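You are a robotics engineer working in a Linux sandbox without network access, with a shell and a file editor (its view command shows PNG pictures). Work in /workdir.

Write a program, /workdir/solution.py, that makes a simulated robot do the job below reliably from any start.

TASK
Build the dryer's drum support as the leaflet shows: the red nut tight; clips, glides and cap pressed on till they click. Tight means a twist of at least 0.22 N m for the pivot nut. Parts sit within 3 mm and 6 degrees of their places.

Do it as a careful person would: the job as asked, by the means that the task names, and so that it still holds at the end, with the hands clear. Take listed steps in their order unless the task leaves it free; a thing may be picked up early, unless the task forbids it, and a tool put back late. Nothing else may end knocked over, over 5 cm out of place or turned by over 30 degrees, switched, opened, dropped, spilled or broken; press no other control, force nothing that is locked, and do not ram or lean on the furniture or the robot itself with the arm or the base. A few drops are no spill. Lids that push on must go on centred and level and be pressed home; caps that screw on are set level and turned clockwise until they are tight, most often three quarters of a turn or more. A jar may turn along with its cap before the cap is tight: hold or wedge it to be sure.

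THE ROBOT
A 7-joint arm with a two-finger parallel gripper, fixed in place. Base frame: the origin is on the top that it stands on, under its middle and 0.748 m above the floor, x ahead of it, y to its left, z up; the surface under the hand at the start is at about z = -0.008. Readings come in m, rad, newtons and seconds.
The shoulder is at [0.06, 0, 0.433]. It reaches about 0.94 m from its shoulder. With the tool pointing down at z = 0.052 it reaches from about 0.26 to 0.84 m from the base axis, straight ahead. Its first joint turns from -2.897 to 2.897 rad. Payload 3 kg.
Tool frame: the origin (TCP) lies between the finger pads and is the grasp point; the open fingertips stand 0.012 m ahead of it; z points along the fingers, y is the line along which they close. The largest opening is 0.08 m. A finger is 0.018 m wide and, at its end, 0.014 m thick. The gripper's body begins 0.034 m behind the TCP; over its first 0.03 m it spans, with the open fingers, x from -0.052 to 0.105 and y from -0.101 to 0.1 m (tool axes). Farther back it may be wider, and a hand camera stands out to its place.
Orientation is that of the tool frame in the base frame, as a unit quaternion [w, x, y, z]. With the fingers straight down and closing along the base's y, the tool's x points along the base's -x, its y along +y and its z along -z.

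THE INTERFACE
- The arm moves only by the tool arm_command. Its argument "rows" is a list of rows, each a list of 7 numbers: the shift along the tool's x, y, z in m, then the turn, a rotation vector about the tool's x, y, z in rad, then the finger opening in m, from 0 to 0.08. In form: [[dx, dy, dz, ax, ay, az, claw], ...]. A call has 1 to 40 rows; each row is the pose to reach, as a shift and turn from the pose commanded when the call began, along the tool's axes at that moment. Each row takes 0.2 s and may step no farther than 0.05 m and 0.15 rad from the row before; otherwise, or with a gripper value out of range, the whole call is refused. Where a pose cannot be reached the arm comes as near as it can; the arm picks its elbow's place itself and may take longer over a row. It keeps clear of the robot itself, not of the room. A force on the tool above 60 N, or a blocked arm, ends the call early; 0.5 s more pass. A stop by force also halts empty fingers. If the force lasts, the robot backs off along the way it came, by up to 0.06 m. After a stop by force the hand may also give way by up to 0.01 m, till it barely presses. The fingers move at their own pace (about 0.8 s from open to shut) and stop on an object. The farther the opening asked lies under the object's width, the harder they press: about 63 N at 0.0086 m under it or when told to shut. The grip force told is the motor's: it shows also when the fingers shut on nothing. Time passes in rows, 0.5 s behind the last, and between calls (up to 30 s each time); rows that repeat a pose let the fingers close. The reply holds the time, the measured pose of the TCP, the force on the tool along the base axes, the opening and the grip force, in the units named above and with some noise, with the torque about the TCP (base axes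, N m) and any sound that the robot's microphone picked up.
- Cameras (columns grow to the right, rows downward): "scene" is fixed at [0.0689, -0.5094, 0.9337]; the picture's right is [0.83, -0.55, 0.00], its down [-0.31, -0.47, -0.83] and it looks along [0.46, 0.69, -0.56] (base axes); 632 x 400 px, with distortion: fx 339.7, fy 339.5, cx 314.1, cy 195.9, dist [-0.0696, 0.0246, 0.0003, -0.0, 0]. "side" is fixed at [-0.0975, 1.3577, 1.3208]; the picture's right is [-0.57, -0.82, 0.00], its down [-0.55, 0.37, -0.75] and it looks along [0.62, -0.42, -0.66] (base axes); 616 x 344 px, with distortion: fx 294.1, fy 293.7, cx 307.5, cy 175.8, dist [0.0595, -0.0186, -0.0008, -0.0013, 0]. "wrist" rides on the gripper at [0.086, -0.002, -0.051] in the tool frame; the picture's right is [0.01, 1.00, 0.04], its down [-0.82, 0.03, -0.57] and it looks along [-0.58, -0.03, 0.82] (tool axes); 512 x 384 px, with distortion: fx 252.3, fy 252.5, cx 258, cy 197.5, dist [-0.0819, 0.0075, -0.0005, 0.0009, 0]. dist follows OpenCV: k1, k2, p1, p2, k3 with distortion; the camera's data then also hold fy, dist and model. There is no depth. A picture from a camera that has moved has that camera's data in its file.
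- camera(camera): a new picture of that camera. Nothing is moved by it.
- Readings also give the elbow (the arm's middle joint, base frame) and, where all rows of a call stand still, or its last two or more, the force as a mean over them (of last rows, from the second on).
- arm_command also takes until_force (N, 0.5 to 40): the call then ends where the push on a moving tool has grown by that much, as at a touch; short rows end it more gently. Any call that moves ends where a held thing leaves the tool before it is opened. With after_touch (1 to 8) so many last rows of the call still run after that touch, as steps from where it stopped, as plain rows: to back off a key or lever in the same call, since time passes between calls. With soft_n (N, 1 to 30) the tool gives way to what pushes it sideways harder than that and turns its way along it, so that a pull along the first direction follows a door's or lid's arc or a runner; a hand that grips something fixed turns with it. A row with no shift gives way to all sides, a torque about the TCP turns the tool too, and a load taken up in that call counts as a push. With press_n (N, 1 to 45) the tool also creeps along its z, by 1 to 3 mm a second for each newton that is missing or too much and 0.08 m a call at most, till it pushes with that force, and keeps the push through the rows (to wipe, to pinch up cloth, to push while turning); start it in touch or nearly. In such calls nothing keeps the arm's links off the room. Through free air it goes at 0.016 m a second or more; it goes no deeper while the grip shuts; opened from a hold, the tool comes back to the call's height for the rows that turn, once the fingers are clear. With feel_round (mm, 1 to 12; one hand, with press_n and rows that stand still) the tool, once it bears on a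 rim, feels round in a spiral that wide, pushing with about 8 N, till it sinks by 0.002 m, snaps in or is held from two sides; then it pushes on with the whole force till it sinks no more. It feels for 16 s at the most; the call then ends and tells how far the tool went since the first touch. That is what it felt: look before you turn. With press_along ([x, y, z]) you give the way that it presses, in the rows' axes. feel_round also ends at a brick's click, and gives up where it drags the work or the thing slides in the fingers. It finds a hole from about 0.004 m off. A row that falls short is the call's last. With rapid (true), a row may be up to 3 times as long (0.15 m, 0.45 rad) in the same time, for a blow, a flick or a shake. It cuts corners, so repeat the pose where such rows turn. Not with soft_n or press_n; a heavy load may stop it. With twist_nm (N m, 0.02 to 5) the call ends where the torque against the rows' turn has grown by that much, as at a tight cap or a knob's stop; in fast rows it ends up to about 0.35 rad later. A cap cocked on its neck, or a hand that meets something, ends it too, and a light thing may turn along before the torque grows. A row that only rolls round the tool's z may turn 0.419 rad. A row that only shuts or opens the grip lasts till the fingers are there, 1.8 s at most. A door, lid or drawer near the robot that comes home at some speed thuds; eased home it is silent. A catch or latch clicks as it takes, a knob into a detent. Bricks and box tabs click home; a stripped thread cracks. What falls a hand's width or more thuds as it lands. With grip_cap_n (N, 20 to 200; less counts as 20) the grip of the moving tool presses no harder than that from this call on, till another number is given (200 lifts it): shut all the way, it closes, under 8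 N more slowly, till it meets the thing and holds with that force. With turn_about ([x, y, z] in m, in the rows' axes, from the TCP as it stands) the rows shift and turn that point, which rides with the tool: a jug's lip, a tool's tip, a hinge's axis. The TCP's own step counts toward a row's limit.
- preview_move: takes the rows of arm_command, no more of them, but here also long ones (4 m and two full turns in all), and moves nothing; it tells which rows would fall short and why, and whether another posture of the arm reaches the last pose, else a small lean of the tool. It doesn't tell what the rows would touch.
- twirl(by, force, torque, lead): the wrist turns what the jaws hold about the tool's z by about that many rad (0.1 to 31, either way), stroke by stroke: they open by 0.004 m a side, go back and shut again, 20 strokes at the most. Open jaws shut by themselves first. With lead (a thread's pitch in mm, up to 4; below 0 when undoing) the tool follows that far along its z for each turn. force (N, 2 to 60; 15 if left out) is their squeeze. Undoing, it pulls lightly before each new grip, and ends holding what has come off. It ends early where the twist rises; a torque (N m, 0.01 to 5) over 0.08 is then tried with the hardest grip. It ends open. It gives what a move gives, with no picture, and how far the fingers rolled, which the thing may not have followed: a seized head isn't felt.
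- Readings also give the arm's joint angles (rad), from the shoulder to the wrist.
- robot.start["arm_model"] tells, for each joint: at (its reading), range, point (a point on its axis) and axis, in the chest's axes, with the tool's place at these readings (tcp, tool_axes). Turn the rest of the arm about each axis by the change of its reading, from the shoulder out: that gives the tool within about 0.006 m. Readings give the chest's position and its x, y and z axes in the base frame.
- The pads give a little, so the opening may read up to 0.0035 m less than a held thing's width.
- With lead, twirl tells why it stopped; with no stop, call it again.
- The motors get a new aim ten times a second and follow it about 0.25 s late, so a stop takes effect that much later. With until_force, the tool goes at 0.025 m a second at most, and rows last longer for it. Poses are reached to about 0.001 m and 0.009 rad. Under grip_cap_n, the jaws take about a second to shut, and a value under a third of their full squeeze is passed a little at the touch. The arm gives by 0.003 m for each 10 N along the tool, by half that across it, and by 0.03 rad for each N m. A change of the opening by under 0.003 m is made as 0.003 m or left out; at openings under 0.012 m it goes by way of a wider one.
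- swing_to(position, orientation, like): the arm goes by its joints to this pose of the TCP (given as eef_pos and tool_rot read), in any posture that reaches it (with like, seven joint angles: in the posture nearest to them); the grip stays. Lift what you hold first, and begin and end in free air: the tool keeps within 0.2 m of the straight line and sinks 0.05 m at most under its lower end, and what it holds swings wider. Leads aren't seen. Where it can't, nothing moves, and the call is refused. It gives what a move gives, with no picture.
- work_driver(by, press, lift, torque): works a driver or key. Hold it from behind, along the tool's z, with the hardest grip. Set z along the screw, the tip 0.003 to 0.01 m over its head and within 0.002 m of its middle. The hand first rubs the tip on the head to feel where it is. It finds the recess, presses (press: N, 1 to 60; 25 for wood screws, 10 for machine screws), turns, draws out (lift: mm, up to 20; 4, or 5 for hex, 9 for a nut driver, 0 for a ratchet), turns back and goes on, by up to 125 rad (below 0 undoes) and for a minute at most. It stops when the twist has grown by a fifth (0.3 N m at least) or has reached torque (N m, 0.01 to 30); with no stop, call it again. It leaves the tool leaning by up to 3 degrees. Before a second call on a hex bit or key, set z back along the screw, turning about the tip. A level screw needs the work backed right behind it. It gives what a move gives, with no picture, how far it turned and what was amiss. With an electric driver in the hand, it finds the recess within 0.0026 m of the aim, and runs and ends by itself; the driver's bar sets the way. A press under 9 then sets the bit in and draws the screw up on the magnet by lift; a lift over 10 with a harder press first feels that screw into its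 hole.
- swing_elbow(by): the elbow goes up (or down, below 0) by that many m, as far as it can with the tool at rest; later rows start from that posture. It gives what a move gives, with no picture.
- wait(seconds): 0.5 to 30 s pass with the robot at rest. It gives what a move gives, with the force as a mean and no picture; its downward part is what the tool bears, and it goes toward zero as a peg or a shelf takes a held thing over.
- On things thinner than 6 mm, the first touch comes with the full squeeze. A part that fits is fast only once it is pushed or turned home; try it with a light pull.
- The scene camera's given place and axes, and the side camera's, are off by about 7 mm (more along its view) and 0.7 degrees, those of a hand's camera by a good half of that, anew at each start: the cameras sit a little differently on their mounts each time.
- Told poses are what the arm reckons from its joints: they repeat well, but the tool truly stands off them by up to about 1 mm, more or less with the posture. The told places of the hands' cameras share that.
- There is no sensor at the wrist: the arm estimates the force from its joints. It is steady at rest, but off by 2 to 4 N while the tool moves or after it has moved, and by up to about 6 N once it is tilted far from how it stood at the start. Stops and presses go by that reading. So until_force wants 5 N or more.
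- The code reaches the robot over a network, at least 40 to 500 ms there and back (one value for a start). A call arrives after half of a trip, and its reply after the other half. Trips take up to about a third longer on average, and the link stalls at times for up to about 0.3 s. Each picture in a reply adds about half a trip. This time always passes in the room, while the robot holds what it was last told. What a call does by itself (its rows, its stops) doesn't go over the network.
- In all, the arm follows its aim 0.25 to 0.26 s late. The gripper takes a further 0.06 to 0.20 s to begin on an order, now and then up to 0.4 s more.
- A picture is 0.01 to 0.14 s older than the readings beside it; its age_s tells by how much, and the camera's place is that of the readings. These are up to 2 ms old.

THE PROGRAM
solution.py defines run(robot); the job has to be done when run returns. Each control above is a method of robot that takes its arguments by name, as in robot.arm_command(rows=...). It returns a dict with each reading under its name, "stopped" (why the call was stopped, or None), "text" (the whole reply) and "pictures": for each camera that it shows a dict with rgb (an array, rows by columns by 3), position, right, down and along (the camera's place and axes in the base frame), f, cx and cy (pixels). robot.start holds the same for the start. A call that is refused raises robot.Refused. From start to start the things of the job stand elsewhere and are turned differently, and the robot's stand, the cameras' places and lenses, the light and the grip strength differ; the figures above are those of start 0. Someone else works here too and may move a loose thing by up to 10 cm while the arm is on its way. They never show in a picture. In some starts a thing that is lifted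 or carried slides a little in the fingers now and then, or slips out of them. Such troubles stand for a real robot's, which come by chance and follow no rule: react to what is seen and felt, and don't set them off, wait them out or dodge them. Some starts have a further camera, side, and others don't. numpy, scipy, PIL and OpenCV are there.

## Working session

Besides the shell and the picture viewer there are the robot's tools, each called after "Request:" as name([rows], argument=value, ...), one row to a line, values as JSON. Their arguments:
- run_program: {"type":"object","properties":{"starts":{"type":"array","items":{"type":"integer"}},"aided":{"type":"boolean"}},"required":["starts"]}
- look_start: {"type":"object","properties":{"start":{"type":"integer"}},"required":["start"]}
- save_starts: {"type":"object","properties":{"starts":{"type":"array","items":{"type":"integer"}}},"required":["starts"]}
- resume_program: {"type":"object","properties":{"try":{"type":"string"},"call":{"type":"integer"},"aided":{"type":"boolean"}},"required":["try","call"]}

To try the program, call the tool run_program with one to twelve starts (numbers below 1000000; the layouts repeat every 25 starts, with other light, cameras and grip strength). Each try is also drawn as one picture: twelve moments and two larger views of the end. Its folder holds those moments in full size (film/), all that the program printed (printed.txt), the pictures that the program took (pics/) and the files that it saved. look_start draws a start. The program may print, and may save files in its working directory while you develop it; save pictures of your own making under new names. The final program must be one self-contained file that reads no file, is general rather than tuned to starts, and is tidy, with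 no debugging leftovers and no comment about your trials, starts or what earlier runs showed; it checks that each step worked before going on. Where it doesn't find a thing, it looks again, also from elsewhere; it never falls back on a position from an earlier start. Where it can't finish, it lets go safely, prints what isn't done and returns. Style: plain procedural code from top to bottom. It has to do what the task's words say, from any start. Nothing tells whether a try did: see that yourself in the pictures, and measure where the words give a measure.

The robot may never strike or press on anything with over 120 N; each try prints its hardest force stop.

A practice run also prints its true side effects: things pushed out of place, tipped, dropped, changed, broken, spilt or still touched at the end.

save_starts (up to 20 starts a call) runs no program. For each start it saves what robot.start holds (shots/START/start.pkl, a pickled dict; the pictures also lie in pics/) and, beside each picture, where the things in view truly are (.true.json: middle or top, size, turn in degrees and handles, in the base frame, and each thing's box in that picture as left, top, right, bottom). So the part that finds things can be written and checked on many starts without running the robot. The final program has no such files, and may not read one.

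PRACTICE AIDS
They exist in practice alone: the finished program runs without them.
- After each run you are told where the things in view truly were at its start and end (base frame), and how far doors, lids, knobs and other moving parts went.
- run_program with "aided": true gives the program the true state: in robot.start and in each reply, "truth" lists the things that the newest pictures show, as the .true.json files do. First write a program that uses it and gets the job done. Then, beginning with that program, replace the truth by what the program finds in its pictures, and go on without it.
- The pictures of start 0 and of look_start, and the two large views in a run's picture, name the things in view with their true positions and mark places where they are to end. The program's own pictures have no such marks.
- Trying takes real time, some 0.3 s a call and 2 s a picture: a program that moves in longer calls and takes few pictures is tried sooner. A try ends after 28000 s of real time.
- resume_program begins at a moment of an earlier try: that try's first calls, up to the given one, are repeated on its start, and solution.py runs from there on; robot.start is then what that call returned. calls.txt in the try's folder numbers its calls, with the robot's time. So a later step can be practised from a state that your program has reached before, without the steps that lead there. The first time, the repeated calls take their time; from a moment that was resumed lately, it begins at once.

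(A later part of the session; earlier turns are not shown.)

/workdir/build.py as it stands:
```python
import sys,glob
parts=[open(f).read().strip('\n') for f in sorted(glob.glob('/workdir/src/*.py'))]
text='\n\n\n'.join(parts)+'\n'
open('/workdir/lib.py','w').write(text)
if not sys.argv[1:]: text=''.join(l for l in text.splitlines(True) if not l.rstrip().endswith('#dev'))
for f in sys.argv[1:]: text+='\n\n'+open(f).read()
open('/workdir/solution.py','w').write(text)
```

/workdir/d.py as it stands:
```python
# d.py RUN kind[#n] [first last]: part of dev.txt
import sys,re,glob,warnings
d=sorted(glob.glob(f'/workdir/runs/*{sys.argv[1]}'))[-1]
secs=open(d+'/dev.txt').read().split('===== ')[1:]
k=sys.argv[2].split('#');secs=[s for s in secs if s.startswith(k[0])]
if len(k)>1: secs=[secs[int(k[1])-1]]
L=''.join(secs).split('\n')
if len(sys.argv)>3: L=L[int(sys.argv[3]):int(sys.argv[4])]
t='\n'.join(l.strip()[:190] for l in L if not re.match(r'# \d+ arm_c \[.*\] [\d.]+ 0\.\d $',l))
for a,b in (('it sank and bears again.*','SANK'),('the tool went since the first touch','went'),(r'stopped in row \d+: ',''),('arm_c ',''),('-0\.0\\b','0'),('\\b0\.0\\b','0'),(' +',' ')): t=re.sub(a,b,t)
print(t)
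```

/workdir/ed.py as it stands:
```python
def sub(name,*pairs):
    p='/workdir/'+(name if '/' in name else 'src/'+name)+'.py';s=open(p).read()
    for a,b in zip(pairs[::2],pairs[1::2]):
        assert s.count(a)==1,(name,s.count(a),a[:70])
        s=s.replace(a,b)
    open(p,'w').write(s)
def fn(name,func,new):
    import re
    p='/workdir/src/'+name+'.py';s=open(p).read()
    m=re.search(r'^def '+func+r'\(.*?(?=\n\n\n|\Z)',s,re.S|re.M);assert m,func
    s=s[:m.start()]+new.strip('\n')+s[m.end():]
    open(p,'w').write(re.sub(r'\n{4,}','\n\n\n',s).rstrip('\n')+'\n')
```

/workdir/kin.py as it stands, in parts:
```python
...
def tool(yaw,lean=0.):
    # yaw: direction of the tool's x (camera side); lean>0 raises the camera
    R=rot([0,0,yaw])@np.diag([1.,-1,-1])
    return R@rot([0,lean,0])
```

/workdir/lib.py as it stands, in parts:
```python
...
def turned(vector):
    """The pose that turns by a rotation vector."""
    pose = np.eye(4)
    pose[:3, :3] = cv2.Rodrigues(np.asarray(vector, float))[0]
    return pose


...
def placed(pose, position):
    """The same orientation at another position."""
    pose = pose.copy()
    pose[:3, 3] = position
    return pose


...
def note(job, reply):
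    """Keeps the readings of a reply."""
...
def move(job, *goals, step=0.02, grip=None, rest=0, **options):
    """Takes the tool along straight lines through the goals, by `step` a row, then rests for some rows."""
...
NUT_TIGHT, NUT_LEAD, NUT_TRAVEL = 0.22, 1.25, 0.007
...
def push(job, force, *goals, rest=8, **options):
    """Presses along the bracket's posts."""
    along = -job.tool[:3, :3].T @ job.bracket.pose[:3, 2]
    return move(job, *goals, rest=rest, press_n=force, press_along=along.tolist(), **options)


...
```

Request:
resume_program(try="027_start29020", call=281, aided=true)

```text
start 29020: the program ran to its end; ended at 733 s after 36 calls; force stops 0; side effects: the hand isn't clear of ds bracket; picture: runs/029_start29020/film.png
truly, at the start (base frame, m): drum support bracket middle [0.466, 0.039, 0.036], turned -101.0 degrees; idler arm middle [0.578, 0.321, 0.013], turned -7.0 degrees; idler pulley middle [0.663, 0.185, 0.014], turned -6.0 degrees; brass spacer middle [0.322, 0.369, 0.0], turned 173.0 degrees; drum roller middle [0.313, 0.28, 0.018], turned -85.0 degrees; fiber washer middle [0.205, 0.198, 0.012], turned -174.0 degrees; brass spacer middle [0.195, 0.29, 0.009], turned 144.0 degrees; drum roller middle [0.29, 0.158, 0.018], turned 11.0 degrees; fiber washer middle [0.2, 0.14, 0.012], turned 22.0 degrees; pivot nut middle [0.592, 0.13, 0.011], turned -132.0 degrees; axle cap middle [0.73, 0.042, 0.011], turned 110.0 degrees; triangle clip middle [0.89, 0.057, -0.002], turned -133.0 degrees; drum glide middle [0.764, 0.097, 0.012], turned 16.0 degrees; triangle clip middle [0.771, 0.164, 0.008], turned -2.0 degrees; drum glide middle [0.697, -0.043, 0.003], turned 148.0 degrees; green work board middle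 [0.528, 0.165, 0.002], turned -12.0 degrees
truly, at the end (base frame, m): drum support bracket middle [0.464, 0.034, 0.035], turned -105.0 degrees; idler arm middle [0.423, 0.043, 0.034], turned -105.0 degrees; idler pulley middle [0.662, 0.186, 0.014], turned -6.0 degrees; brass spacer middle [0.52, 0.126, 0.026], turned 99.0 degrees; drum roller middle [0.465, -0.073, 0.036], turned 155.0 degrees; drum roller middle [0.519, 0.125, 0.046], turned 9.0 degrees; fiber washer middle [0.519, 0.124, 0.062], turned 10.0 degrees; pivot nut middle [0.436, 0.088, 0.033], turned -131.0 degrees; axle cap middle [0.729, 0.043, 0.011], turned 110.0 degrees; drum glide middle [0.504, -0.004, 0.022], turned 74.0 degrees; triangle clip middle [0.518, 0.127, 0.069], turned 15.0 degrees; drum glide middle [0.519, 0.048, 0.025], turned -105.0 degrees; green work board middle [0.527, 0.166, 0.002], turned -12.0 degrees; drum support leaflet middle [0.467, 0.506, 0.126], turned -19.0 degrees
n-102.0 z0.033 b-101.0 [0.434, 0.0883, 0.0468]
grip 46.7
[0.4342, 0.0893, 0.0451] [-4.4, 1.0, 20.4] [0.19, 0.72, 0.01]
n-107.0 z0.032 b-102.0; 0.045 0.0444 13.4 9.8 0.36 0.11 0.25
n-111.0 z0.032 b-102.0; 0.0442 0.0435 13.4 8.0 0.48 0.2 0.28
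n-115.0 z0.032 b-102.0; 0.0434 0.043 13.3 15.8 0.54 0.08 0.46
n-119.0 z0.032 b-102.0; 0.0428 0.0427 10.6 5.0 0.4 0.35 0.05
n-123.0 z0.032 b-103.0; 0.0425 0.0424 4.4 5.2 0.69 0.22 0.47
n-127.0 z0.032 b-105.0; 0.0426 0.0425 6.5 13.7 0.49 0.14 0.35
n-129.0 z0.032 b-105.0; 0.0425 0.0425 4.8 8.5 0.71 0.37 0.34
n-130.0 z0.032 b-105.0; 0.042 0.042 11.5 3.3 0.72 0.18 0.54
n-131.0 z0.032 b-105.0; 0.0419 0.0418 4.5 6.5 0.49 0.09 0.4
n-131.0 z0.032 b-105.0; 0.042 0.0419 5.9 14.0 0.51 -0.04 0.55
n-131.0 z0.033 b-105.0
```

```bash
cd /workdir && python3 - <<'E'
from ed import *
fn('75_mount','tighten','''
def tighten(job):
    """Nudges the nut on with the hardest grip; tells whether it bore the twist that makes it tight.

    The hand bears down on the nut, so that the bracket does not turn along with it. The torque reading is off by
    another amount after each move, so only what fades from it as the pads give counts.
    """
    start = job.tool[:3, 3]
    move(job, job.tool @ turned(-Z * 0.9), grip=job.width + 0.016)
    move(job, grip=0, rest=4, grip_cap_n=200, soft_n=3)
    push(job, 14, rest=5)
    twists, borne = [], 0.0
    while len(twists) < 8 and borne < 1.4 * NUT_TIGHT:
        loaded = move(job, job.tool @ turned(Z * 0.08))["wrist_torque"][2]
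        twists.append(loaded - note(job, job.robot.wait(seconds=3))["wrist_torque"][2])
        borne = max(borne, sum(twists[-3:]) / 3)
    print("Twists", *np.round(twists, 2))  #dev
    move(job, grip=job.width + 0.016, rest=2)
    print("Sank", round((start - job.tool[:3, 3])[2] * 1e3, 1))  #dev
    move(job, placed(job.tool, start))
    print(f"The nut bore a twist of {borne:.2f} N m.")
    return borne > NUT_TIGHT
''')
E
python3 build.py dev/log.py
```

```text
(no output)
```

Request:
run_program(starts=[28019,33014,29020])

```text
start 28019: the program ran to its end; ended at 713 s after 320 calls; force stops 0; side effects: none; picture: runs/030_start28019/film.png
truly, at the start (base frame, m): drum support bracket middle [0.432, -0.027, 0.043], turned -145.0 degrees; idler arm middle [0.538, -0.135, 0.028], turned 81.0 degrees; idler pulley middle [0.369, -0.266, 0.02], turned 161.0 degrees; brass spacer middle [0.836, -0.009, 0.005], turned -31.0 degrees; drum roller middle [0.646, -0.069, 0.024], turned 145.0 degrees; fiber washer middle [0.706, 0.132, 0.018], turned 7.0 degrees; brass spacer middle [0.742, 0.06, 0.015], turned -167.0 degrees; drum roller middle [0.564, 0.164, 0.024], turned -15.0 degrees; fiber washer middle [0.667, 0.184, 0.018], turned 47.0 degrees; pivot nut middle [0.292, -0.184, 0.017], turned 64.0 degrees; axle cap middle [0.133, -0.143, 0.017], turned 130.0 degrees; triangle clip middle [0.262, -0.318, 0.014], turned -89.0 degrees; drum glide middle [0.229, -0.115, 0.018], turned -50.0 degrees; triangle clip middle [0.231, -0.226, 0.014], turned 14.0 degrees; drum glide middle [0.197, -0.032, 0.008], turned -128.0 degrees; green work board middle [0.46, -0.055, 0.008], turned -149.0 degrees
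truly, at the end (base frame, m): drum support bracket middle [0.433, -0.031, 0.043], turned -146.0 degrees; idler arm middle [0.408, 0.001, 0.042], turned -146.0 degrees; idler pulley middle [0.37, -0.025, 0.041], turned 164.0 degrees; drum roller middle [0.533, 0.001, 0.048], turned 165.0 degrees; fiber washer middle [0.533, 0.001, 0.064], turned 24.0 degrees; brass spacer middle [0.533, 0.0, 0.028], turned 163.0 degrees; drum roller middle [0.366, -0.111, 0.048], turned -78.0 degrees; fiber washer middle [0.366, -0.111, 0.064], turned -31.0 degrees; pivot nut middle [0.447, 0.026, 0.038], turned 113.0 degrees; axle cap middle [0.37, -0.024, 0.059], turned -166.0 degrees; triangle clip middle [0.367, -0.108, 0.071], turned -26.0 degrees; drum glide middle [0.482, -0.056, 0.031], turned -147.0 degrees; triangle clip middle [0.53, 0.001, 0.071], turned 93.0 degrees; drum glide middle [0.437, -0.086, 0.031], turned -146.0 degrees; green work board middle [0.46, -0.055, 0.008], turned -149.0 degrees; drum support leaflet middle [0.59, -0.359, 0.132], turned -146.0 degrees
Setback: the hand stopped short of the glide.
Twists 0.33 0.31 0.32
Sank 2.0
The nut bore a twist of 0.32 N m.
The drum support is built.

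start 33014: the program ran to its end; ended at 765 s after 337 calls; force stops 0; side effects: none; picture: runs/030_start33014/film.png
truly, at the start (base frame, m): drum support bracket middle [0.452, -0.152, 0.041], turned 121.0 degrees; idler arm middle [0.599, 0.004, 0.026], turned -77.0 degrees; idler pulley middle [0.683, -0.193, 0.017], turned 102.0 degrees; brass spacer middle [0.377, 0.094, 0.012], turned 112.0 degrees; drum roller middle [0.447, 0.127, 0.021], turned -13.0 degrees; fiber washer middle [0.268, 0.075, 0.015], turned -9.0 degrees; brass spacer middle [0.354, 0.239, 0.002], turned -165.0 degrees; drum roller middle [0.322, 0.011, 0.021], turned 107.0 degrees; fiber washer middle [0.23, 0.03, 0.015], turned 137.0 degrees; pivot nut middle [0.549, -0.326, 0.005], turned 109.0 degrees; axle cap middle [0.693, -0.253, 0.014], turned -155.0 degrees; triangle clip middle [0.839, -0.154, 0.008], turned 72.0 degrees; drum glide middle [0.704, -0.425, 0.005], turned -122.0 degrees; triangle clip middle [0.791, -0.113, 0.006], turned 142.0 degrees; drum glide middle [0.662, -0.383, 0.004], turned -14.0 degrees; green work board middle [0.526, -0.084, 0.005], turned -38.0 degrees
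truly, at the end (base frame, m): drum support bracket middle [0.453, -0.152, 0.041], turned 121.0 degrees; idler arm middle [0.487, -0.128, 0.039], turned 121.0 degrees; idler pulley middle [0.464, -0.088, 0.038], turned 134.0 degrees; brass spacer middle [0.481, -0.255, 0.026], turned 23.0 degrees; drum roller middle [0.375, -0.078, 0.046], turned -42.0 degrees; fiber washer middle [0.375, -0.079, 0.063], turned 82.0 degrees; brass spacer middle [0.374, -0.078, 0.026], turned -81.0 degrees; drum roller middle [0.481, -0.255, 0.046], turned 138.0 degrees; fiber washer middle [0.482, -0.256, 0.063], turned -103.0 degrees; pivot nut middle [0.512, -0.169, 0.036], turned -86.0 degrees; axle cap middle [0.463, -0.088, 0.058], turned -125.0 degrees; triangle clip middle [0.377, -0.08, 0.069], turned -119.0 degrees; drum glide middle [0.397, -0.154, 0.029], turned -59.0 degrees; triangle clip middle [0.484, -0.257, 0.069], turned -119.0 degrees; drum glide middle [0.425, -0.201, 0.029], turned -60.0 degrees; green work board middle [0.527, -0.085, 0.005], turned -38.0 degrees
Twists 0.4 0.47 0.18
Sank 0.5
The nut bore a twist of 0.35 N m.
The drum support is built.

start 29020: the program ran to its end; ended at 757 s after 328 calls; force stops 0; side effects: none; picture: runs/030_start29020/film.png
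truly, at the start (base frame, m): drum support bracket middle [0.466, 0.039, 0.036], turned -101.0 degrees; idler arm middle [0.578, 0.321, 0.013], turned -7.0 degrees; idler pulley middle [0.663, 0.185, 0.014], turned -6.0 degrees; brass spacer middle [0.322, 0.369, 0.0], turned 173.0 degrees; drum roller middle [0.313, 0.28, 0.018], turned -85.0 degrees; fiber washer middle [0.205, 0.198, 0.012], turned -174.0 degrees; brass spacer middle [0.195, 0.29, 0.009], turned 144.0 degrees; drum roller middle [0.29, 0.158, 0.018], turned 11.0 degrees; fiber washer middle [0.2, 0.14, 0.012], turned 22.0 degrees; pivot nut middle [0.592, 0.13, 0.011], turned -132.0 degrees; axle cap middle [0.73, 0.042, 0.011], turned 110.0 degrees; triangle clip middle [0.89, 0.057, -0.002], turned -133.0 degrees; drum glide middle [0.764, 0.097, 0.012], turned 16.0 degrees; triangle clip middle [0.771, 0.164, 0.008], turned -2.0 degrees; drum glide middle [0.697, -0.043, 0.003], turned 148.0 degrees; green work board middle [0.528, 0.165, 0.002], turned -12.0 degrees
truly, at the end (base frame, m): drum support bracket middle [0.466, 0.035, 0.035], turned -103.0 degrees; idler arm middle [0.425, 0.043, 0.034], turned -103.0 degrees; idler pulley middle [0.414, -0.003, 0.031], turned 24.0 degrees; drum roller middle [0.47, -0.073, 0.036], turned 157.0 degrees; fiber washer middle [0.47, -0.073, 0.052], turned 156.0 degrees; drum roller middle [0.518, 0.127, 0.046], turned 11.0 degrees; fiber washer middle [0.517, 0.126, 0.063], turned 8.0 degrees; pivot nut middle [0.436, 0.087, 0.033], turned -133.0 degrees; axle cap middle [0.414, -0.003, 0.05], turned 53.0 degrees; triangle clip middle [0.469, -0.07, 0.058], turned 17.0 degrees; drum glide middle [0.507, -0.002, 0.022], turned 76.0 degrees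; triangle clip middle [0.517, 0.129, 0.069], turned 16.0 degrees; drum glide middle [0.52, 0.051, 0.025], turned -104.0 degrees; green work board middle [0.528, 0.166, 0.002], turned -12.0 degrees
Twists 0.6 0.5
Sank 2.3
The nut bore a twist of 0.37 N m.
The drum support is built.
```

```bash
cd /workdir; python3 -W ignore d.py 030_start28019 glide | head -50; grep -B3 "stopped short" runs/*/dev.txt | cut -c6-170 | head -70
```

```text
glide call 23 cpu 26
close@27 2 [ 229. -116. 18.] [-0. -0. 1.] 0.72 0.45
plan 0 0 0 [ 0. -0. 6.] room 14 0.7 0.1
pre@30 0.5 0.1 0 | 0 0 0.5 m0.77
at 0.5 0.1 -0.1 | 0.3 -0.1 0.3
# 32 20 [2.7, -0.7, -2.3] 0.0149 18.3
# 33 200 [4.2, -2.1, -1.1] 0.0145 51.5
slid? 1.06
hand@37 -0.1 0.1 0.3 | -0.2 -0.7 -0.3 m0.65
bracket@37 0.3 0 0.1 | 0.2 -0.1 -0.1 m0.78
# 39 7 [1.7, -0.2, -0.3] 0.0145 51.2 TOUCH
off -0.5 0.4 1.6 | 0.1 0.2 0
# 40 25 [-4.1, 1.3, 24.8] 0.0145 50.6 heard: snap
# 41 2 [3.1, 0.4, 2.3] 0.0145 50.9
bracket@44 -0.3 0.5 0.1 | 0 0 0.1 m0.87
after@44 -0.2 0.2 0.3 | -0.1 -0.3 -0.4 m0.71
glide call 44 cpu 28
close@48 2 [196. -32. 8.] [0. 0. 1.] 0.66 0.41
plan 35 7 14 [-7. 0. 10.] room 6 2.0 False
pre@54 0.6 -1.9 -0.1 | 0.1 0 0.2 m0.79
# 55 10 [4.5, -2.2, -2.4] 0.0464 0 out of reach, approached as far as the arm can: row 6 (row 6: the arm would meet the robot's body; short by 0.007 m and 0 rad)
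at -0.2 0.4 -6.6 | 0 -0.1 -0.3
Setback: the hand stopped short of the glide.
close@61 2 [197. -32. 8.] [0. 0. 1.] 0.65 0.45
plan 45 0 0 [-9. 0. 12.] room 2 6.9 0.2
pre@66 0 -1.2 0 | 0 0 -1.4 m0.75
at 0.1 0 -0.2 | 0.3 -0.1 -0.4
# 68 20 [4.3, -0.5, -1.2] 0.03 18.3
# 69 200 [3.6, 0.3, -2.0] 0.0296 48.3
slid? 2.24
hand@73 -2.4 0.3 3.1 | -0.3 -18.5 0.3 m0.83
bracket@73 1.1 -0.2 -0.8 | -0.2 0.1 -0.1 m0.84
slid? 2.04
hand@75 -2.9 -0.1 -2.3 | -0.2 25.4 -0.1 m0.71
bracket@75 -0.4 0.2 0.3 | 0 0.1 -0.1 m0.88
hand@77 0.9 0 0.2 | 0 -2.0 -0.1 m0.68
bracket@77 0.1 0.1 0 | -0.1 0 0 m0.86
# 79 7 [2.0, 1.5, 2.9] 0.0296 47.6 TOUCH
off 0.4 -0.7 -0.5 | -0.2 -0.1 -0.1
# 80 25 [-1.5, 3.1, 24.5] 0.0294 47.7 heard: snap
# 81 2 [4.9, 0.6, -0.7] 0.0294 48.0
bracket@84 -0.2 -0.8 0 | -0.1 0 0 m0.88
after@84 -0.1 0.5 3.2 | -1.0 -0.1 0 m0.75

010_start105/dev.txt-   pre@218 0.3 0.0 0.6 | -0.1 0.1 -0.1 m0.90
010_start105/dev.txt-# 219 arm_c 10 [1.5, 1.1, 2.6] 0.0427 0.5 stopped in row 6: TOUCH
010_start105/dev.txt-   at 0.2 -0.3 -7.8 | -0.1 -0.3 -0.1
010_start105/dev.txt:Setback: the hand stopped short of the clip.

010_start114/dev.txt-   pre@31 -0.0 0.1 0.2 | 0.0 0.1 -0.0 m0.80
010_start114/dev.txt-# 32 arm_c 10 [0.0, 0.2, 0.7] 0.0471 0.4 stopped in row 7: TOUCH
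010_start114/dev.txt-   at -0.3 -0.2 -8.1 | 0.3 0.2 -0.2
010_start114/dev.txt:Setback: the hand stopped short of the glide.

010_start114/dev.txt-   pre@133 0.0 0.3 0.0 | 0.0 -0.0 0.1 m0.89
010_start114/dev.txt-# 134 arm_c 10 [-0.8, 0.1, 0.9] 0.0374 0.1 stopped in row 7: TOUCH
010_start114/dev.txt-   at -0.0 0.3 -6.6 | -0.2 -0.0 -0.1
010_start114/dev.txt:Setback: the hand stopped short of the spacer.

010_start114/dev.txt-   pre@143 -0.0 0.1 0.1 | -0.0 0.0 -0.0 m0.95
010_start114/dev.txt-# 144 arm_c 10 [0.6, -0.7, 1.1] 0.0253 0.0 stopped in row 7: TOUCH
010_start114/dev.txt-   at -0.7 0.2 -5.5 | 0.0 -0.1 0.1
010_start114/dev.txt:Setback: the hand stopped short of the spacer.

010_start114/dev.txt-   pre@156 0.2 -0.1 -0.0 | 0.0 -0.0 0.1 m0.88
010_start114/dev.txt-# 157 arm_c 10 [-1.3, 0.3, 2.2] 0.0374 0.1 stopped in row 6: TOUCH
010_start114/dev.txt-   at -0.4 0.1 -6.6 | 0.2 0.0 0.0
010_start114/dev.txt:Setback: the hand stopped short of the spacer.

010_start114/dev.txt-   pre@167 -0.2 0.2 0.0 | -0.0 -0.0 0.1 m0.91
010_start114/dev.txt-# 168 arm_c 10 [-0.7, -0.2, 0.4] 0.0374 0.1 stopped in row 7: TOUCH
010_start114/dev.txt-   at 0.4 0.1 -6.5 | 0.1 0.1 0.0
010_start114/dev.txt:Setback: the hand stopped short of the spacer.

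010_start114/dev.txt-   pre@180 -0.0 0.3 0.1 | -0.0 0.0 -0.0 m0.95
010_start114/dev.txt-# 181 arm_c 10 [-2.3, 0.1, 1.1] 0.0255 0.4 stopped in row 7: TOUCH
010_start114/dev.txt-   at -0.3 -0.7 -5.4 | -0.1 -0.0 -0.2
010_start114/dev.txt:Setback: the hand stopped short of the spacer.

010_start114/dev.txt-   pre@194 -0.3 0.1 0.1 | -0.0 0.0 0.0 m0.96
010_start114/dev.txt-# 195 arm_c 10 [-0.4, 0.4, 2.4] 0.0253 0.0 stopped in row 6: TOUCH
010_start114/dev.txt-   at 0.5 0.1 -5.6 | -0.1 -0.0 0.0
010_start114/dev.txt:Setback: the hand stopped short of the spacer.

010_start114/dev.txt-   pre@206 0.0 -0.2 0.1 | -0.0 0.0 -0.0 m0.96
010_start114/dev.txt-# 207 arm_c 10 [-1.9, 0.4, 1.1] 0.0253 0.1 stopped in row 6: TOUCH
010_start114/dev.txt-   at -0.8 -0.4 -5.7 | 0.4 0.1 -0.0
010_start114/dev.txt:Setback: the hand stopped short of the spacer.

010_start114/dev.txt-   pre@216 0.3 0.8 0.0 | 0.0 -0.0 -0.0 m0.91
010_start114/dev.txt-# 217 arm_c 10 [0.7, 0.9, -0.1] 0.0253 0.0 stopped in row 7: TOUCH
010_start114/dev.txt-   at -0.7 -0.5 -7.9 | 0.0 0.2 -0.3
010_start114/dev.txt:Setback: the hand stopped short of the spacer.

010_start114/dev.txt-   pre@225 -0.1 0.3 -0.0 | 0.0 -0.0 -0.0 m0.91
010_start114/dev.txt-# 226 arm_c 10 [-0.3, 1.5, -0.6] 0.0253 0.0 stopped in row 7: TOUCH
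010_start114/dev.txt-   at -0.3 -0.7 -8.0 | 0.2 0.1 0.4
010_start114/dev.txt:Setback: the hand stopped short of the spacer.

010_start114/dev.txt-   pre@238 -0.5 0.1 -0.1 | 0.0 -0.0 -0.1 m0.90
010_start114/dev.txt-# 239 arm_c 10 [-0.3, -0.4, -0.2] 0.0253 0.1 stopped in row 7: TOUCH
010_start114/dev.txt-   at 0.1 0.8 -7.9 | -0.3 -0.1 -0.1
010_start114/dev.txt:Setback: the hand stopped short of the spacer.

010_start123/dev.txt-   pre@324 1.4 1.1 0.1 | -0.0 -0.0 -0.1 m0.89
010_start123/dev.txt-# 325 arm_c 10 [-1.6, -0.8, 1.2] 0.0371 0.1 stopped in row 7: TOUCH
010_start123/dev.txt-   at 0.8 -0.5 -6.6 | -0.2 -0.1 -0.1
010_start123/dev.txt:Setback: the hand stopped short of the cap.

030_start28019/dev.txt-   pre@54 0.6 -1.9 -0.1 | 0.1 -0.0 0.2 m0.79
030_start28019/dev.txt-# 55 arm_c 10 [4.5, -2.2, -2.4] 0.0464 0.0 out of reach, approached as far as the arm can: row 6 (row 6: the arm would meet the robot's body; 
030_start28019/dev.txt-   at -0.2 0.4 -6.6 | 0.0 -0.1 -0.3
030_start28019/dev.txt:Setback: the hand stopped short of the glide.
```

```bash
cd /workdir && python3 build.py && cp solution.py dev/solution_031.py && wc -l solution.py && grep -n "#dev\|open(\|pickle\|truth\|keep(\|tell(" solution.py; awk 'length>120' solution.py | wc -l; python3 -c "import solution"; grep -n "print(\|# [A-Z]" solution.py | cut -c1-150
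```

```text
1781 solution.py
0
325:            # Rows can still get the arm out of a posture from which it will not swing.
572:# The leaflet's steps in their order: each part's place on the bracket and the top of the post that takes it, in mm.
899:# The faces that a part can lie on, each with the turn after which it looks the same again.
1302:    # A leaning finger best takes the part with its lower corner.
1445:    # A part that hardly rises from the ground is taken with the fingertips on the ground, and held lightly.
1691:    print(f"The nut bore a twist of {borne:.2f} N m.")
1753:            print(f"Setback: {setback}.")
1776:        print(f"Stopped: {setback}.")
1780:        print(f"The hand may not be clear: {setback}.")
1781:    print("Not done: " + ", ".join(seat.kind for seat in todo) if todo else "The drum support is built.")
```

Request:
run_program(starts=[40001,41002,42003,43004,44005,45007,46008])

```text
start 40001: the program ran to its end; ended at 828 s after 360 calls; force stops 0; side effects: none; picture: runs/031_start40001/film.png
truly, at the start (base frame, m): drum support bracket middle [0.514, 0.416, 0.035], turned -56.0 degrees; idler arm middle [0.565, 0.206, 0.022], turned 159.0 degrees; idler pulley middle [0.368, 0.241, 0.013], turned -49.0 degrees; brass spacer middle [0.846, 0.096, -0.002], turned -10.0 degrees; drum roller middle [0.694, 0.191, 0.017], turned -108.0 degrees; fiber washer middle [0.806, 0.288, 0.011], turned 161.0 degrees; brass spacer middle [0.796, 0.145, 0.008], turned 87.0 degrees; drum roller middle [0.746, 0.354, 0.017], turned 114.0 degrees; fiber washer middle [0.813, 0.352, 0.011], turned -7.0 degrees; pivot nut middle [0.309, 0.297, 0.01], turned -75.0 degrees; axle cap middle [0.166, 0.471, 0.0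], turned -45.0 degrees; triangle clip middle [0.125, 0.24, -0.003], turned -4.0 degrees; drum glide middle [0.253, 0.368, 0.011], turned 92.0 degrees; triangle clip middle [0.248, 0.219, 0.006], turned -12.0 degrees; drum glide middle [0.177, 0.368, 0.011], turned 34.0 degrees; green work board middle [0.507, 0.282, 0.001], turned 175.0 degrees
truly, at the end (base frame, m): drum support bracket middle [0.516, 0.418, 0.035], turned -56.0 degrees; idler arm middle [0.483, 0.394, 0.035], turned -57.0 degrees; idler pulley middle [0.509, 0.354, 0.036], turned -17.0 degrees; drum roller middle [0.6, 0.348, 0.044], turned -103.0 degrees; fiber washer middle [0.6, 0.349, 0.06], turned 166.0 degrees; brass spacer middle [0.483, 0.522, 0.015], turned 136.0 degrees; drum roller middle [0.483, 0.523, 0.036], turned 104.0 degrees; fiber washer middle [0.483, 0.524, 0.052], turned 13.0 degrees; pivot nut middle [0.456, 0.432, 0.03], turned 169.0 degrees; axle cap middle [0.509, 0.355, 0.055], turned 179.0 degrees; triangle clip middle [0.597, 0.35, 0.067], turned 63.0 degrees; drum glide middle [0.542, 0.469, 0.02], turned 124.0 degrees; triangle clip middle [0.485, 0.525, 0.059], turned -69.0 degrees; drum glide middle [0.574, 0.422, 0.022], turned -55.0 degrees; green work board middle [0.507, 0.282, 0.001], turned 175.0 degrees; drum support leaflet middle [0.529, -0.038, 0.125], turned -179.0 degrees
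truly, parts that move: brown carton back wall turns from 90 (shut) to 0 (open) degrees: 178 at the start, 178 to 178 on the way, 178 at the end
The nut bore a twist of 0.42 N m.
The drum support is built.

start 41002: the program ran to its end; ended at 701 s after 334 calls; force stops 0; side effects: none; picture: runs/031_start41002/film.png
truly, at the start (base frame, m): drum support bracket middle [0.424, 0.238, 0.037], turned -125.0 degrees; idler arm middle [0.596, 0.186, 0.021], turned 56.0 degrees; idler pulley middle [0.515, 0.023, 0.007], turned 43.0 degrees; brass spacer middle [0.587, 0.4, 0.006], turned -127.0 degrees; drum roller middle [0.649, 0.305, 0.016], turned 119.0 degrees; fiber washer middle [0.608, 0.469, 0.01], turned 81.0 degrees; brass spacer middle [0.708, 0.47, -0.003], turned 108.0 degrees; drum roller middle [0.457, 0.499, 0.006], turned -114.0 degrees; fiber washer middle [0.556, 0.513, 0.01], turned -128.0 degrees; pivot nut middle [0.303, 0.025, 0.009], turned -8.0 degrees; axle cap middle [0.183, 0.094, -0.001], turned -132.0 degrees; triangle clip middle [0.209, -0.071, -0.005], turned 59.0 degrees; drum glide middle [0.252, 0.039, 0.009], turned 104.0 degrees; triangle clip middle [0.364, -0.173, -0.005], turned 13.0 degrees; drum glide middle [0.193, 0.161, 0.0], turned -105.0 degrees
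truly, at the end (base frame, m): drum support bracket middle [0.424, 0.239, 0.036], turned -125.0 degrees; idler arm middle [0.387, 0.261, 0.035], turned -125.0 degrees; idler pulley middle [0.359, 0.221, 0.034], turned 127.0 degrees; brass spacer middle [0.511, 0.309, 0.021], turned -119.0 degrees; drum roller middle [0.512, 0.309, 0.042], turned 143.0 degrees; fiber washer middle [0.512, 0.309, 0.06], turned 120.0 degrees; brass spacer middle [0.387, 0.132, 0.021], turned -106.0 degrees; drum roller middle [0.387, 0.133, 0.042], turned -89.0 degrees; fiber washer middle [0.387, 0.133, 0.06], turned -88.0 degrees; pivot nut middle [0.415, 0.302, 0.032], turned 44.0 degrees; axle cap middle [0.359, 0.221, 0.054], turned -109.0 degrees; triangle clip middle [0.514, 0.308, 0.066], turned -125.0 degrees; drum glide middle [0.483, 0.233, 0.024], turned 56.0 degrees; triangle clip middle [0.384, 0.131, 0.066], turned 115.0 degrees; drum glide middle [0.45, 0.185, 0.024], turned -125.0 degrees; green work board middle [0.463, 0.212, -0.001], turned -125.0 degrees
Setback: the clip has slipped out of the fingers.
The nut bore a twist of 0.39 N m.
The drum support is built.

start 42003: the program ran to its end; ended at 721 s after 341 calls; force stops 0; side effects: none; picture: runs/031_start42003/film.png
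truly, at the start (base frame, m): drum support bracket middle [0.484, 0.196, 0.041], turned -45.0 degrees; idler arm middle [0.543, 0.435, 0.027], turned -51.0 degrees; idler pulley middle [0.438, 0.423, 0.017], turned -119.0 degrees; brass spacer middle [0.127, 0.402, 0.012], turned 168.0 degrees; drum roller middle [0.271, 0.402, 0.021], turned 156.0 degrees; fiber washer middle [0.155, 0.243, 0.015], turned -165.0 degrees; brass spacer middle [0.196, 0.44, 0.002], turned -18.0 degrees; drum roller middle [0.275, 0.156, 0.021], turned -144.0 degrees; fiber washer middle [0.164, 0.177, 0.015], turned 160.0 degrees; pivot nut middle [0.693, 0.359, 0.014], turned -171.0 degrees; axle cap middle [0.786, 0.223, 0.004], turned 4.0 degrees; triangle clip middle [0.734, 0.379, 0.01], turned 178.0 degrees; drum glide middle [0.683, 0.198, 0.005], turned -72.0 degrees; triangle clip middle [0.727, 0.421, 0.01], turned 105.0 degrees; drum glide middle [0.793, 0.182, 0.005], turned -8.0 degrees; green work board middle [0.464, 0.321, 0.004], turned 9.0 degrees
truly, at the end (base frame, m): drum support bracket middle [0.485, 0.195, 0.041], turned -45.0 degrees; idler arm middle [0.456, 0.161, 0.039], turned -44.0 degrees; idler pulley middle [0.493, 0.125, 0.036], turned -177.0 degrees; brass spacer middle [0.588, 0.14, 0.023], turned 159.0 degrees; drum roller middle [0.588, 0.138, 0.045], turned 66.0 degrees; fiber washer middle [0.588, 0.139, 0.063], turned 167.0 degrees; brass spacer middle [0.428, 0.298, 0.028], turned -16.0 degrees; drum roller middle [0.428, 0.296, 0.05], turned -99.0 degrees; fiber washer middle [0.428, 0.296, 0.068], turned 175.0 degrees; pivot nut middle [0.419, 0.197, 0.036], turned 83.0 degrees; axle cap middle [0.493, 0.125, 0.057], turned 80.0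 degrees; triangle clip middle [0.589, 0.135, 0.07], turned -165.0 degrees; drum glide middle [0.502, 0.255, 0.03], turned -45.0 degrees; triangle clip middle [0.425, 0.297, 0.075], turned 75.0 degrees; drum glide middle [0.544, 0.212, 0.028], turned 135.0 degrees; green work board middle [0.465, 0.322, 0.004], turned 9.0 degrees
The nut bore a twist of 0.40 N m.
The drum support is built.

start 43004: the program ran to its end; ended at 771 s after 338 calls; force stops 0; side effects: none; picture: runs/031_start43004/film.png
truly, at the start (base frame, m): drum support bracket middle [0.504, 0.066, 0.036], turned -21.0 degrees; idler arm middle [0.451, 0.315, 0.021], turned -20.0 degrees; idler pulley middle [0.745, 0.282, 0.007], turned -10.0 degrees; brass spacer middle [0.241, 0.397, -0.003], turned 79.0 degrees; drum roller middle [0.612, 0.268, 0.016], turned 63.0 degrees; fiber washer middle [0.201, 0.212, 0.01], turned 154.0 degrees; brass spacer middle [0.233, 0.267, 0.007], turned 101.0 degrees; drum roller middle [0.264, 0.136, 0.016], turned 33.0 degrees; fiber washer middle [0.184, 0.147, 0.01], turned 159.0 degrees; pivot nut middle [0.676, 0.158, 0.009], turned -176.0 degrees; axle cap middle [0.661, -0.042, -0.001], turned -46.0 degrees; triangle clip middle [0.757, 0.196, 0.005], turned 50.0 degrees; drum glide middle [0.697, 0.028, 0.01], turned -64.0 degrees; triangle clip middle [0.835, 0.133, 0.005], turned 30.0 degrees; drum glide middle [0.814, 0.032, 0.01], turned -133.0 degrees
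truly, at the end (base frame, m): drum support bracket middle [0.505, 0.065, 0.036], turned -21.0 degrees; idler arm middle [0.492, 0.023, 0.033], turned -20.0 degrees; idler pulley middle [0.539, 0.006, 0.032], turned -100.0 degrees; brass spacer middle [0.62, 0.055, 0.021], turned 61.0 degrees; drum roller middle [0.413, 0.134, 0.044], turned 46.0 degrees; fiber washer middle [0.619, 0.054, 0.06], turned 134.0 degrees; brass spacer middle [0.413, 0.135, 0.022], turned 47.0 degrees; drum roller middle [0.62, 0.054, 0.043], turned 177.0 degrees; fiber washer middle [0.412, 0.133, 0.061], turned 168.0 degrees; pivot nut middle [0.444, 0.041, 0.03], turned -67.0 degrees; axle cap middle [0.539, 0.005, 0.053], turned -67.0 degrees; triangle clip middle [0.414, 0.137, 0.068], turned -22.0 degrees; drum glide middle [0.496, 0.126, 0.025], turned 159.0 degrees; triangle clip middle [0.621, 0.057, 0.067], turned -22.0 degrees; drum glide middle [0.551, 0.104, 0.025], turned 158.0 degrees; green work board middle [0.509, 0.174, -0.001], turned -13.0 degrees
Setback: the idler arm has slipped out of the fingers.
The nut bore a twist of 0.39 N m.
The drum support is built.

start 44005: the program ran to its end; ended at 852 s after 365 calls; force stops 0; side effects: none; picture: runs/031_start44005/film.png
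truly, at the start (base frame, m): drum support bracket middle [0.328, -0.039, 0.044], turned -145.0 degrees; idler arm middle [0.483, -0.136, 0.029], turned 127.0 degrees; idler pulley middle [0.293, -0.211, 0.02], turned -110.0 degrees; brass spacer middle [0.731, 0.018, 0.006], turned -68.0 degrees; drum roller middle [0.56, -0.087, 0.024], turned 33.0 degrees; fiber washer middle [0.594, 0.113, 0.019], turned -138.0 degrees; brass spacer middle [0.686, 0.08, 0.006], turned -165.0 degrees; drum roller middle [0.524, 0.072, 0.024], turned -106.0 degrees; fiber washer middle [0.557, 0.168, 0.019], turned -115.0 degrees; pivot nut middle [0.155, -0.202, 0.018], turned 88.0 degrees; axle cap middle [0.211, -0.203, 0.017], turned -126.0 degrees; triangle clip middle [0.15, -0.398, 0.004], turned -134.0 degrees; drum glide middle [0.058, -0.274, 0.008], turned -59.0 degrees; triangle clip middle [0.207, -0.268, 0.014], turned 140.0 degrees; drum glide middle [0.073, -0.209, 0.018], turned 56.0 degrees; drum support leaflet middle [0.603, -0.327, 0.132], turned -145.0 degrees
truly, at the end (base frame, m): drum support bracket middle [0.327, -0.039, 0.044], turned -145.0 degrees; idler arm middle [0.301, -0.006, 0.043], turned -145.0 degrees; idler pulley middle [0.263, -0.033, 0.042], turned -30.0 degrees; drum roller middle [0.429, -0.004, 0.05], turned 57.0 degrees; fiber washer middle [0.429, -0.004, 0.066], turned -178.0 degrees; drum roller middle [0.259, -0.121, 0.05], turned 49.0 degrees; fiber washer middle [0.26, -0.122, 0.066], turned 38.0 degrees; pivot nut middle [0.34, 0.021, 0.039], turned -161.0 degrees; axle cap middle [0.263, -0.033, 0.061], turned -47.0 degrees; triangle clip middle [0.261, -0.124, 0.072], turned -145.0 degrees; drum glide middle [0.333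, -0.095, 0.032], turned 37.0 degrees; triangle clip middle [0.431, -0.006, 0.072], turned -145.0 degrees; drum glide middle [0.378, -0.063, 0.032], turned 35.0 degrees; green work board middle [0.366, -0.081, 0.009], turned -145.0 degrees
The nut bore a twist of 0.33 N m.
The drum support is built.

start 45007: the program ran to its end; ended at 912 s after 392 calls; force stops 0; side effects: none; picture: runs/031_start45007/film.png
truly, at the start (base frame, m): drum support bracket middle [0.444, 0.451, 0.037], turned -61.0 degrees; idler arm middle [0.624, 0.192, 0.023], turned -12.0 degrees; idler pulley middle [0.296, 0.216, 0.017], turned 70.0 degrees; brass spacer middle [0.768, 0.27, 0.012], turned 142.0 degrees; drum roller middle [0.68, 0.253, 0.02], turned -136.0 degrees; fiber washer middle [0.769, 0.368, 0.016], turned -26.0 degrees; brass spacer middle [0.739, 0.181, 0.006], turned -179.0 degrees; drum roller middle [0.606, 0.434, 0.02], turned -169.0 degrees; fiber washer middle [0.768, 0.436, 0.016], turned 180.0 degrees; pivot nut middle [0.297, 0.356, 0.014], turned 179.0 degrees; axle cap middle [0.227, 0.518, 0.004], turned 152.0 degrees; triangle clip middle [0.07, 0.37, 0.001], turned -176.0 degrees; drum glide middle [0.193, 0.355, 0.015], turned 5.0 degrees; triangle clip middle [0.159, 0.314, 0.011], turned 174.0 degrees; drum glide middle [0.198, 0.643, 0.005], turned -40.0 degrees; drum support leaflet middle [0.545, 0.027, 0.129], turned 179.0 degrees
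truly, at the end (base frame, m): drum support bracket middle [0.444, 0.452, 0.037], turned -61.0 degrees; idler arm middle [0.411, 0.431, 0.037], turned -61.0 degrees; idler pulley middle [0.432, 0.393, 0.037], turned 68.0 degrees; brass spacer middle [0.421, 0.55, 0.022], turned -169.0 degrees; drum roller middle [0.516, 0.382, 0.044], turned -114.0 degrees; fiber washer middle [0.421, 0.551, 0.056], turned 64.0 degrees; brass spacer middle [0.516, 0.381, 0.025], turned 68.0 degrees; drum roller middle [0.422, 0.55, 0.041], turned -137.0 degrees; fiber washer middle [0.516, 0.382, 0.059], turned -157.0 degrees; pivot nut middle [0.39, 0.469, 0.033], turned 72.0 degrees; axle cap middle [0.433, 0.393, 0.055], turned 64.0 degrees; triangle clip middle [0.516, 0.379, 0.066], turned 178.0 degrees; drum glide middle [0.472, 0.497, 0.025], turned 119.0 degrees; triangle clip middle [0.421, 0.548, 0.062], turned 180.0 degrees; drum glide middle [0.497, 0.452, 0.026], turned -61.0 degrees; green work board middle [0.45, 0.339, 0.005], turned 180.0 degrees
Setback: a swing was stopped: the held thing left the tool; the commanded pose is now the measured one.
Setback: the spacer has slipped out of the fingers.
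Setback: a swing was stopped: the held thing left the tool; the commanded pose is now the measured one.
Setback: the idler arm has slipped out of the fingers.
Setback: the idler arm has slipped out of the fingers.
The nut bore a twist of 0.33 N m.
The drum support is built.

start 46008: the program ran to its end; ended at 717 s after 323 calls; force stops 0; side effects: none; picture: runs/031_start46008/film.png
truly, at the start (base frame, m): drum support bracket middle [0.399, 0.466, 0.032], turned -6.0 degrees; idler arm middle [0.396, 0.18, 0.01], turned 171.0 degrees; idler pulley middle [0.241, 0.248, 0.01], turned -60.0 degrees; brass spacer middle [0.709, 0.241, 0.006], turned 177.0 degrees; drum roller middle [0.517, 0.238, 0.014], turned -158.0 degrees; fiber washer middle [0.721, 0.376, 0.009], turned 1.0 degrees; brass spacer middle [0.667, 0.184, -0.004], turned 171.0 degrees; drum roller middle [0.63, 0.407, 0.014], turned -122.0 degrees; fiber washer middle [0.726, 0.433, 0.009], turned 171.0 degrees; pivot nut middle [0.293, 0.3, 0.008], turned -68.0 degrees; axle cap middle [0.208, 0.525, -0.002], turned 157.0 degrees; triangle clip middle [0.054, 0.369, 0.004], turned -105.0 degrees; drum glide middle [0.076, 0.506, -0.001], turned 18.0 degrees; triangle clip middle [0.139, 0.322, 0.004], turned 21.0 degrees; drum glide middle [0.128, 0.391, 0.009], turned -22.0 degrees; green work board middle [0.402, 0.344, -0.001], turned 179.0 degrees
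truly, at the end (base frame, m): drum support bracket middle [0.4, 0.469, 0.032], turned -6.0 degrees; idler arm middle [0.398, 0.428, 0.032], turned -6.0 degrees; idler pulley middle [0.443, 0.423, 0.032], turned -80.0 degrees; brass spacer middle [0.304, 0.507, 0.016], turned -115.0 degrees; drum roller middle [0.503, 0.487, 0.037], turned -121.0 degrees; fiber washer middle [0.503, 0.488, 0.052], turned 10.0 degrees; brass spacer middle [0.503, 0.487, 0.017], turned -67.0 degrees; drum roller middle [0.304, 0.508, 0.036], turned -113.0 degrees; fiber washer middle [0.303, 0.508, 0.052], turned -178.0 degrees; pivot nut middle [0.353, 0.433, 0.029], turned -137.0 degrees; axle cap middle [0.443, 0.424, 0.05], turned 151.0 degrees; triangle clip middle [0.505, 0.486, 0.059], turned -126.0 degrees; drum glide middle [0.432, 0.513, 0.019], turned -5.0 degrees; triangle clip middle [0.304, 0.511, 0.058], turned -6.0 degrees; drum glide middle [0.379, 0.518, 0.019], turned -6.0 degrees; green work board middle [0.403, 0.344, -0.001], turned 179.0 degrees
truly, parts that move: brown carton front bottom flap turns from 90 (shut) to 0 (open) degrees: 0 at the start, 0 to 0 on the way, 0 at the end
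The nut bore a twist of 0.31 N m.
The drum support is built.
```

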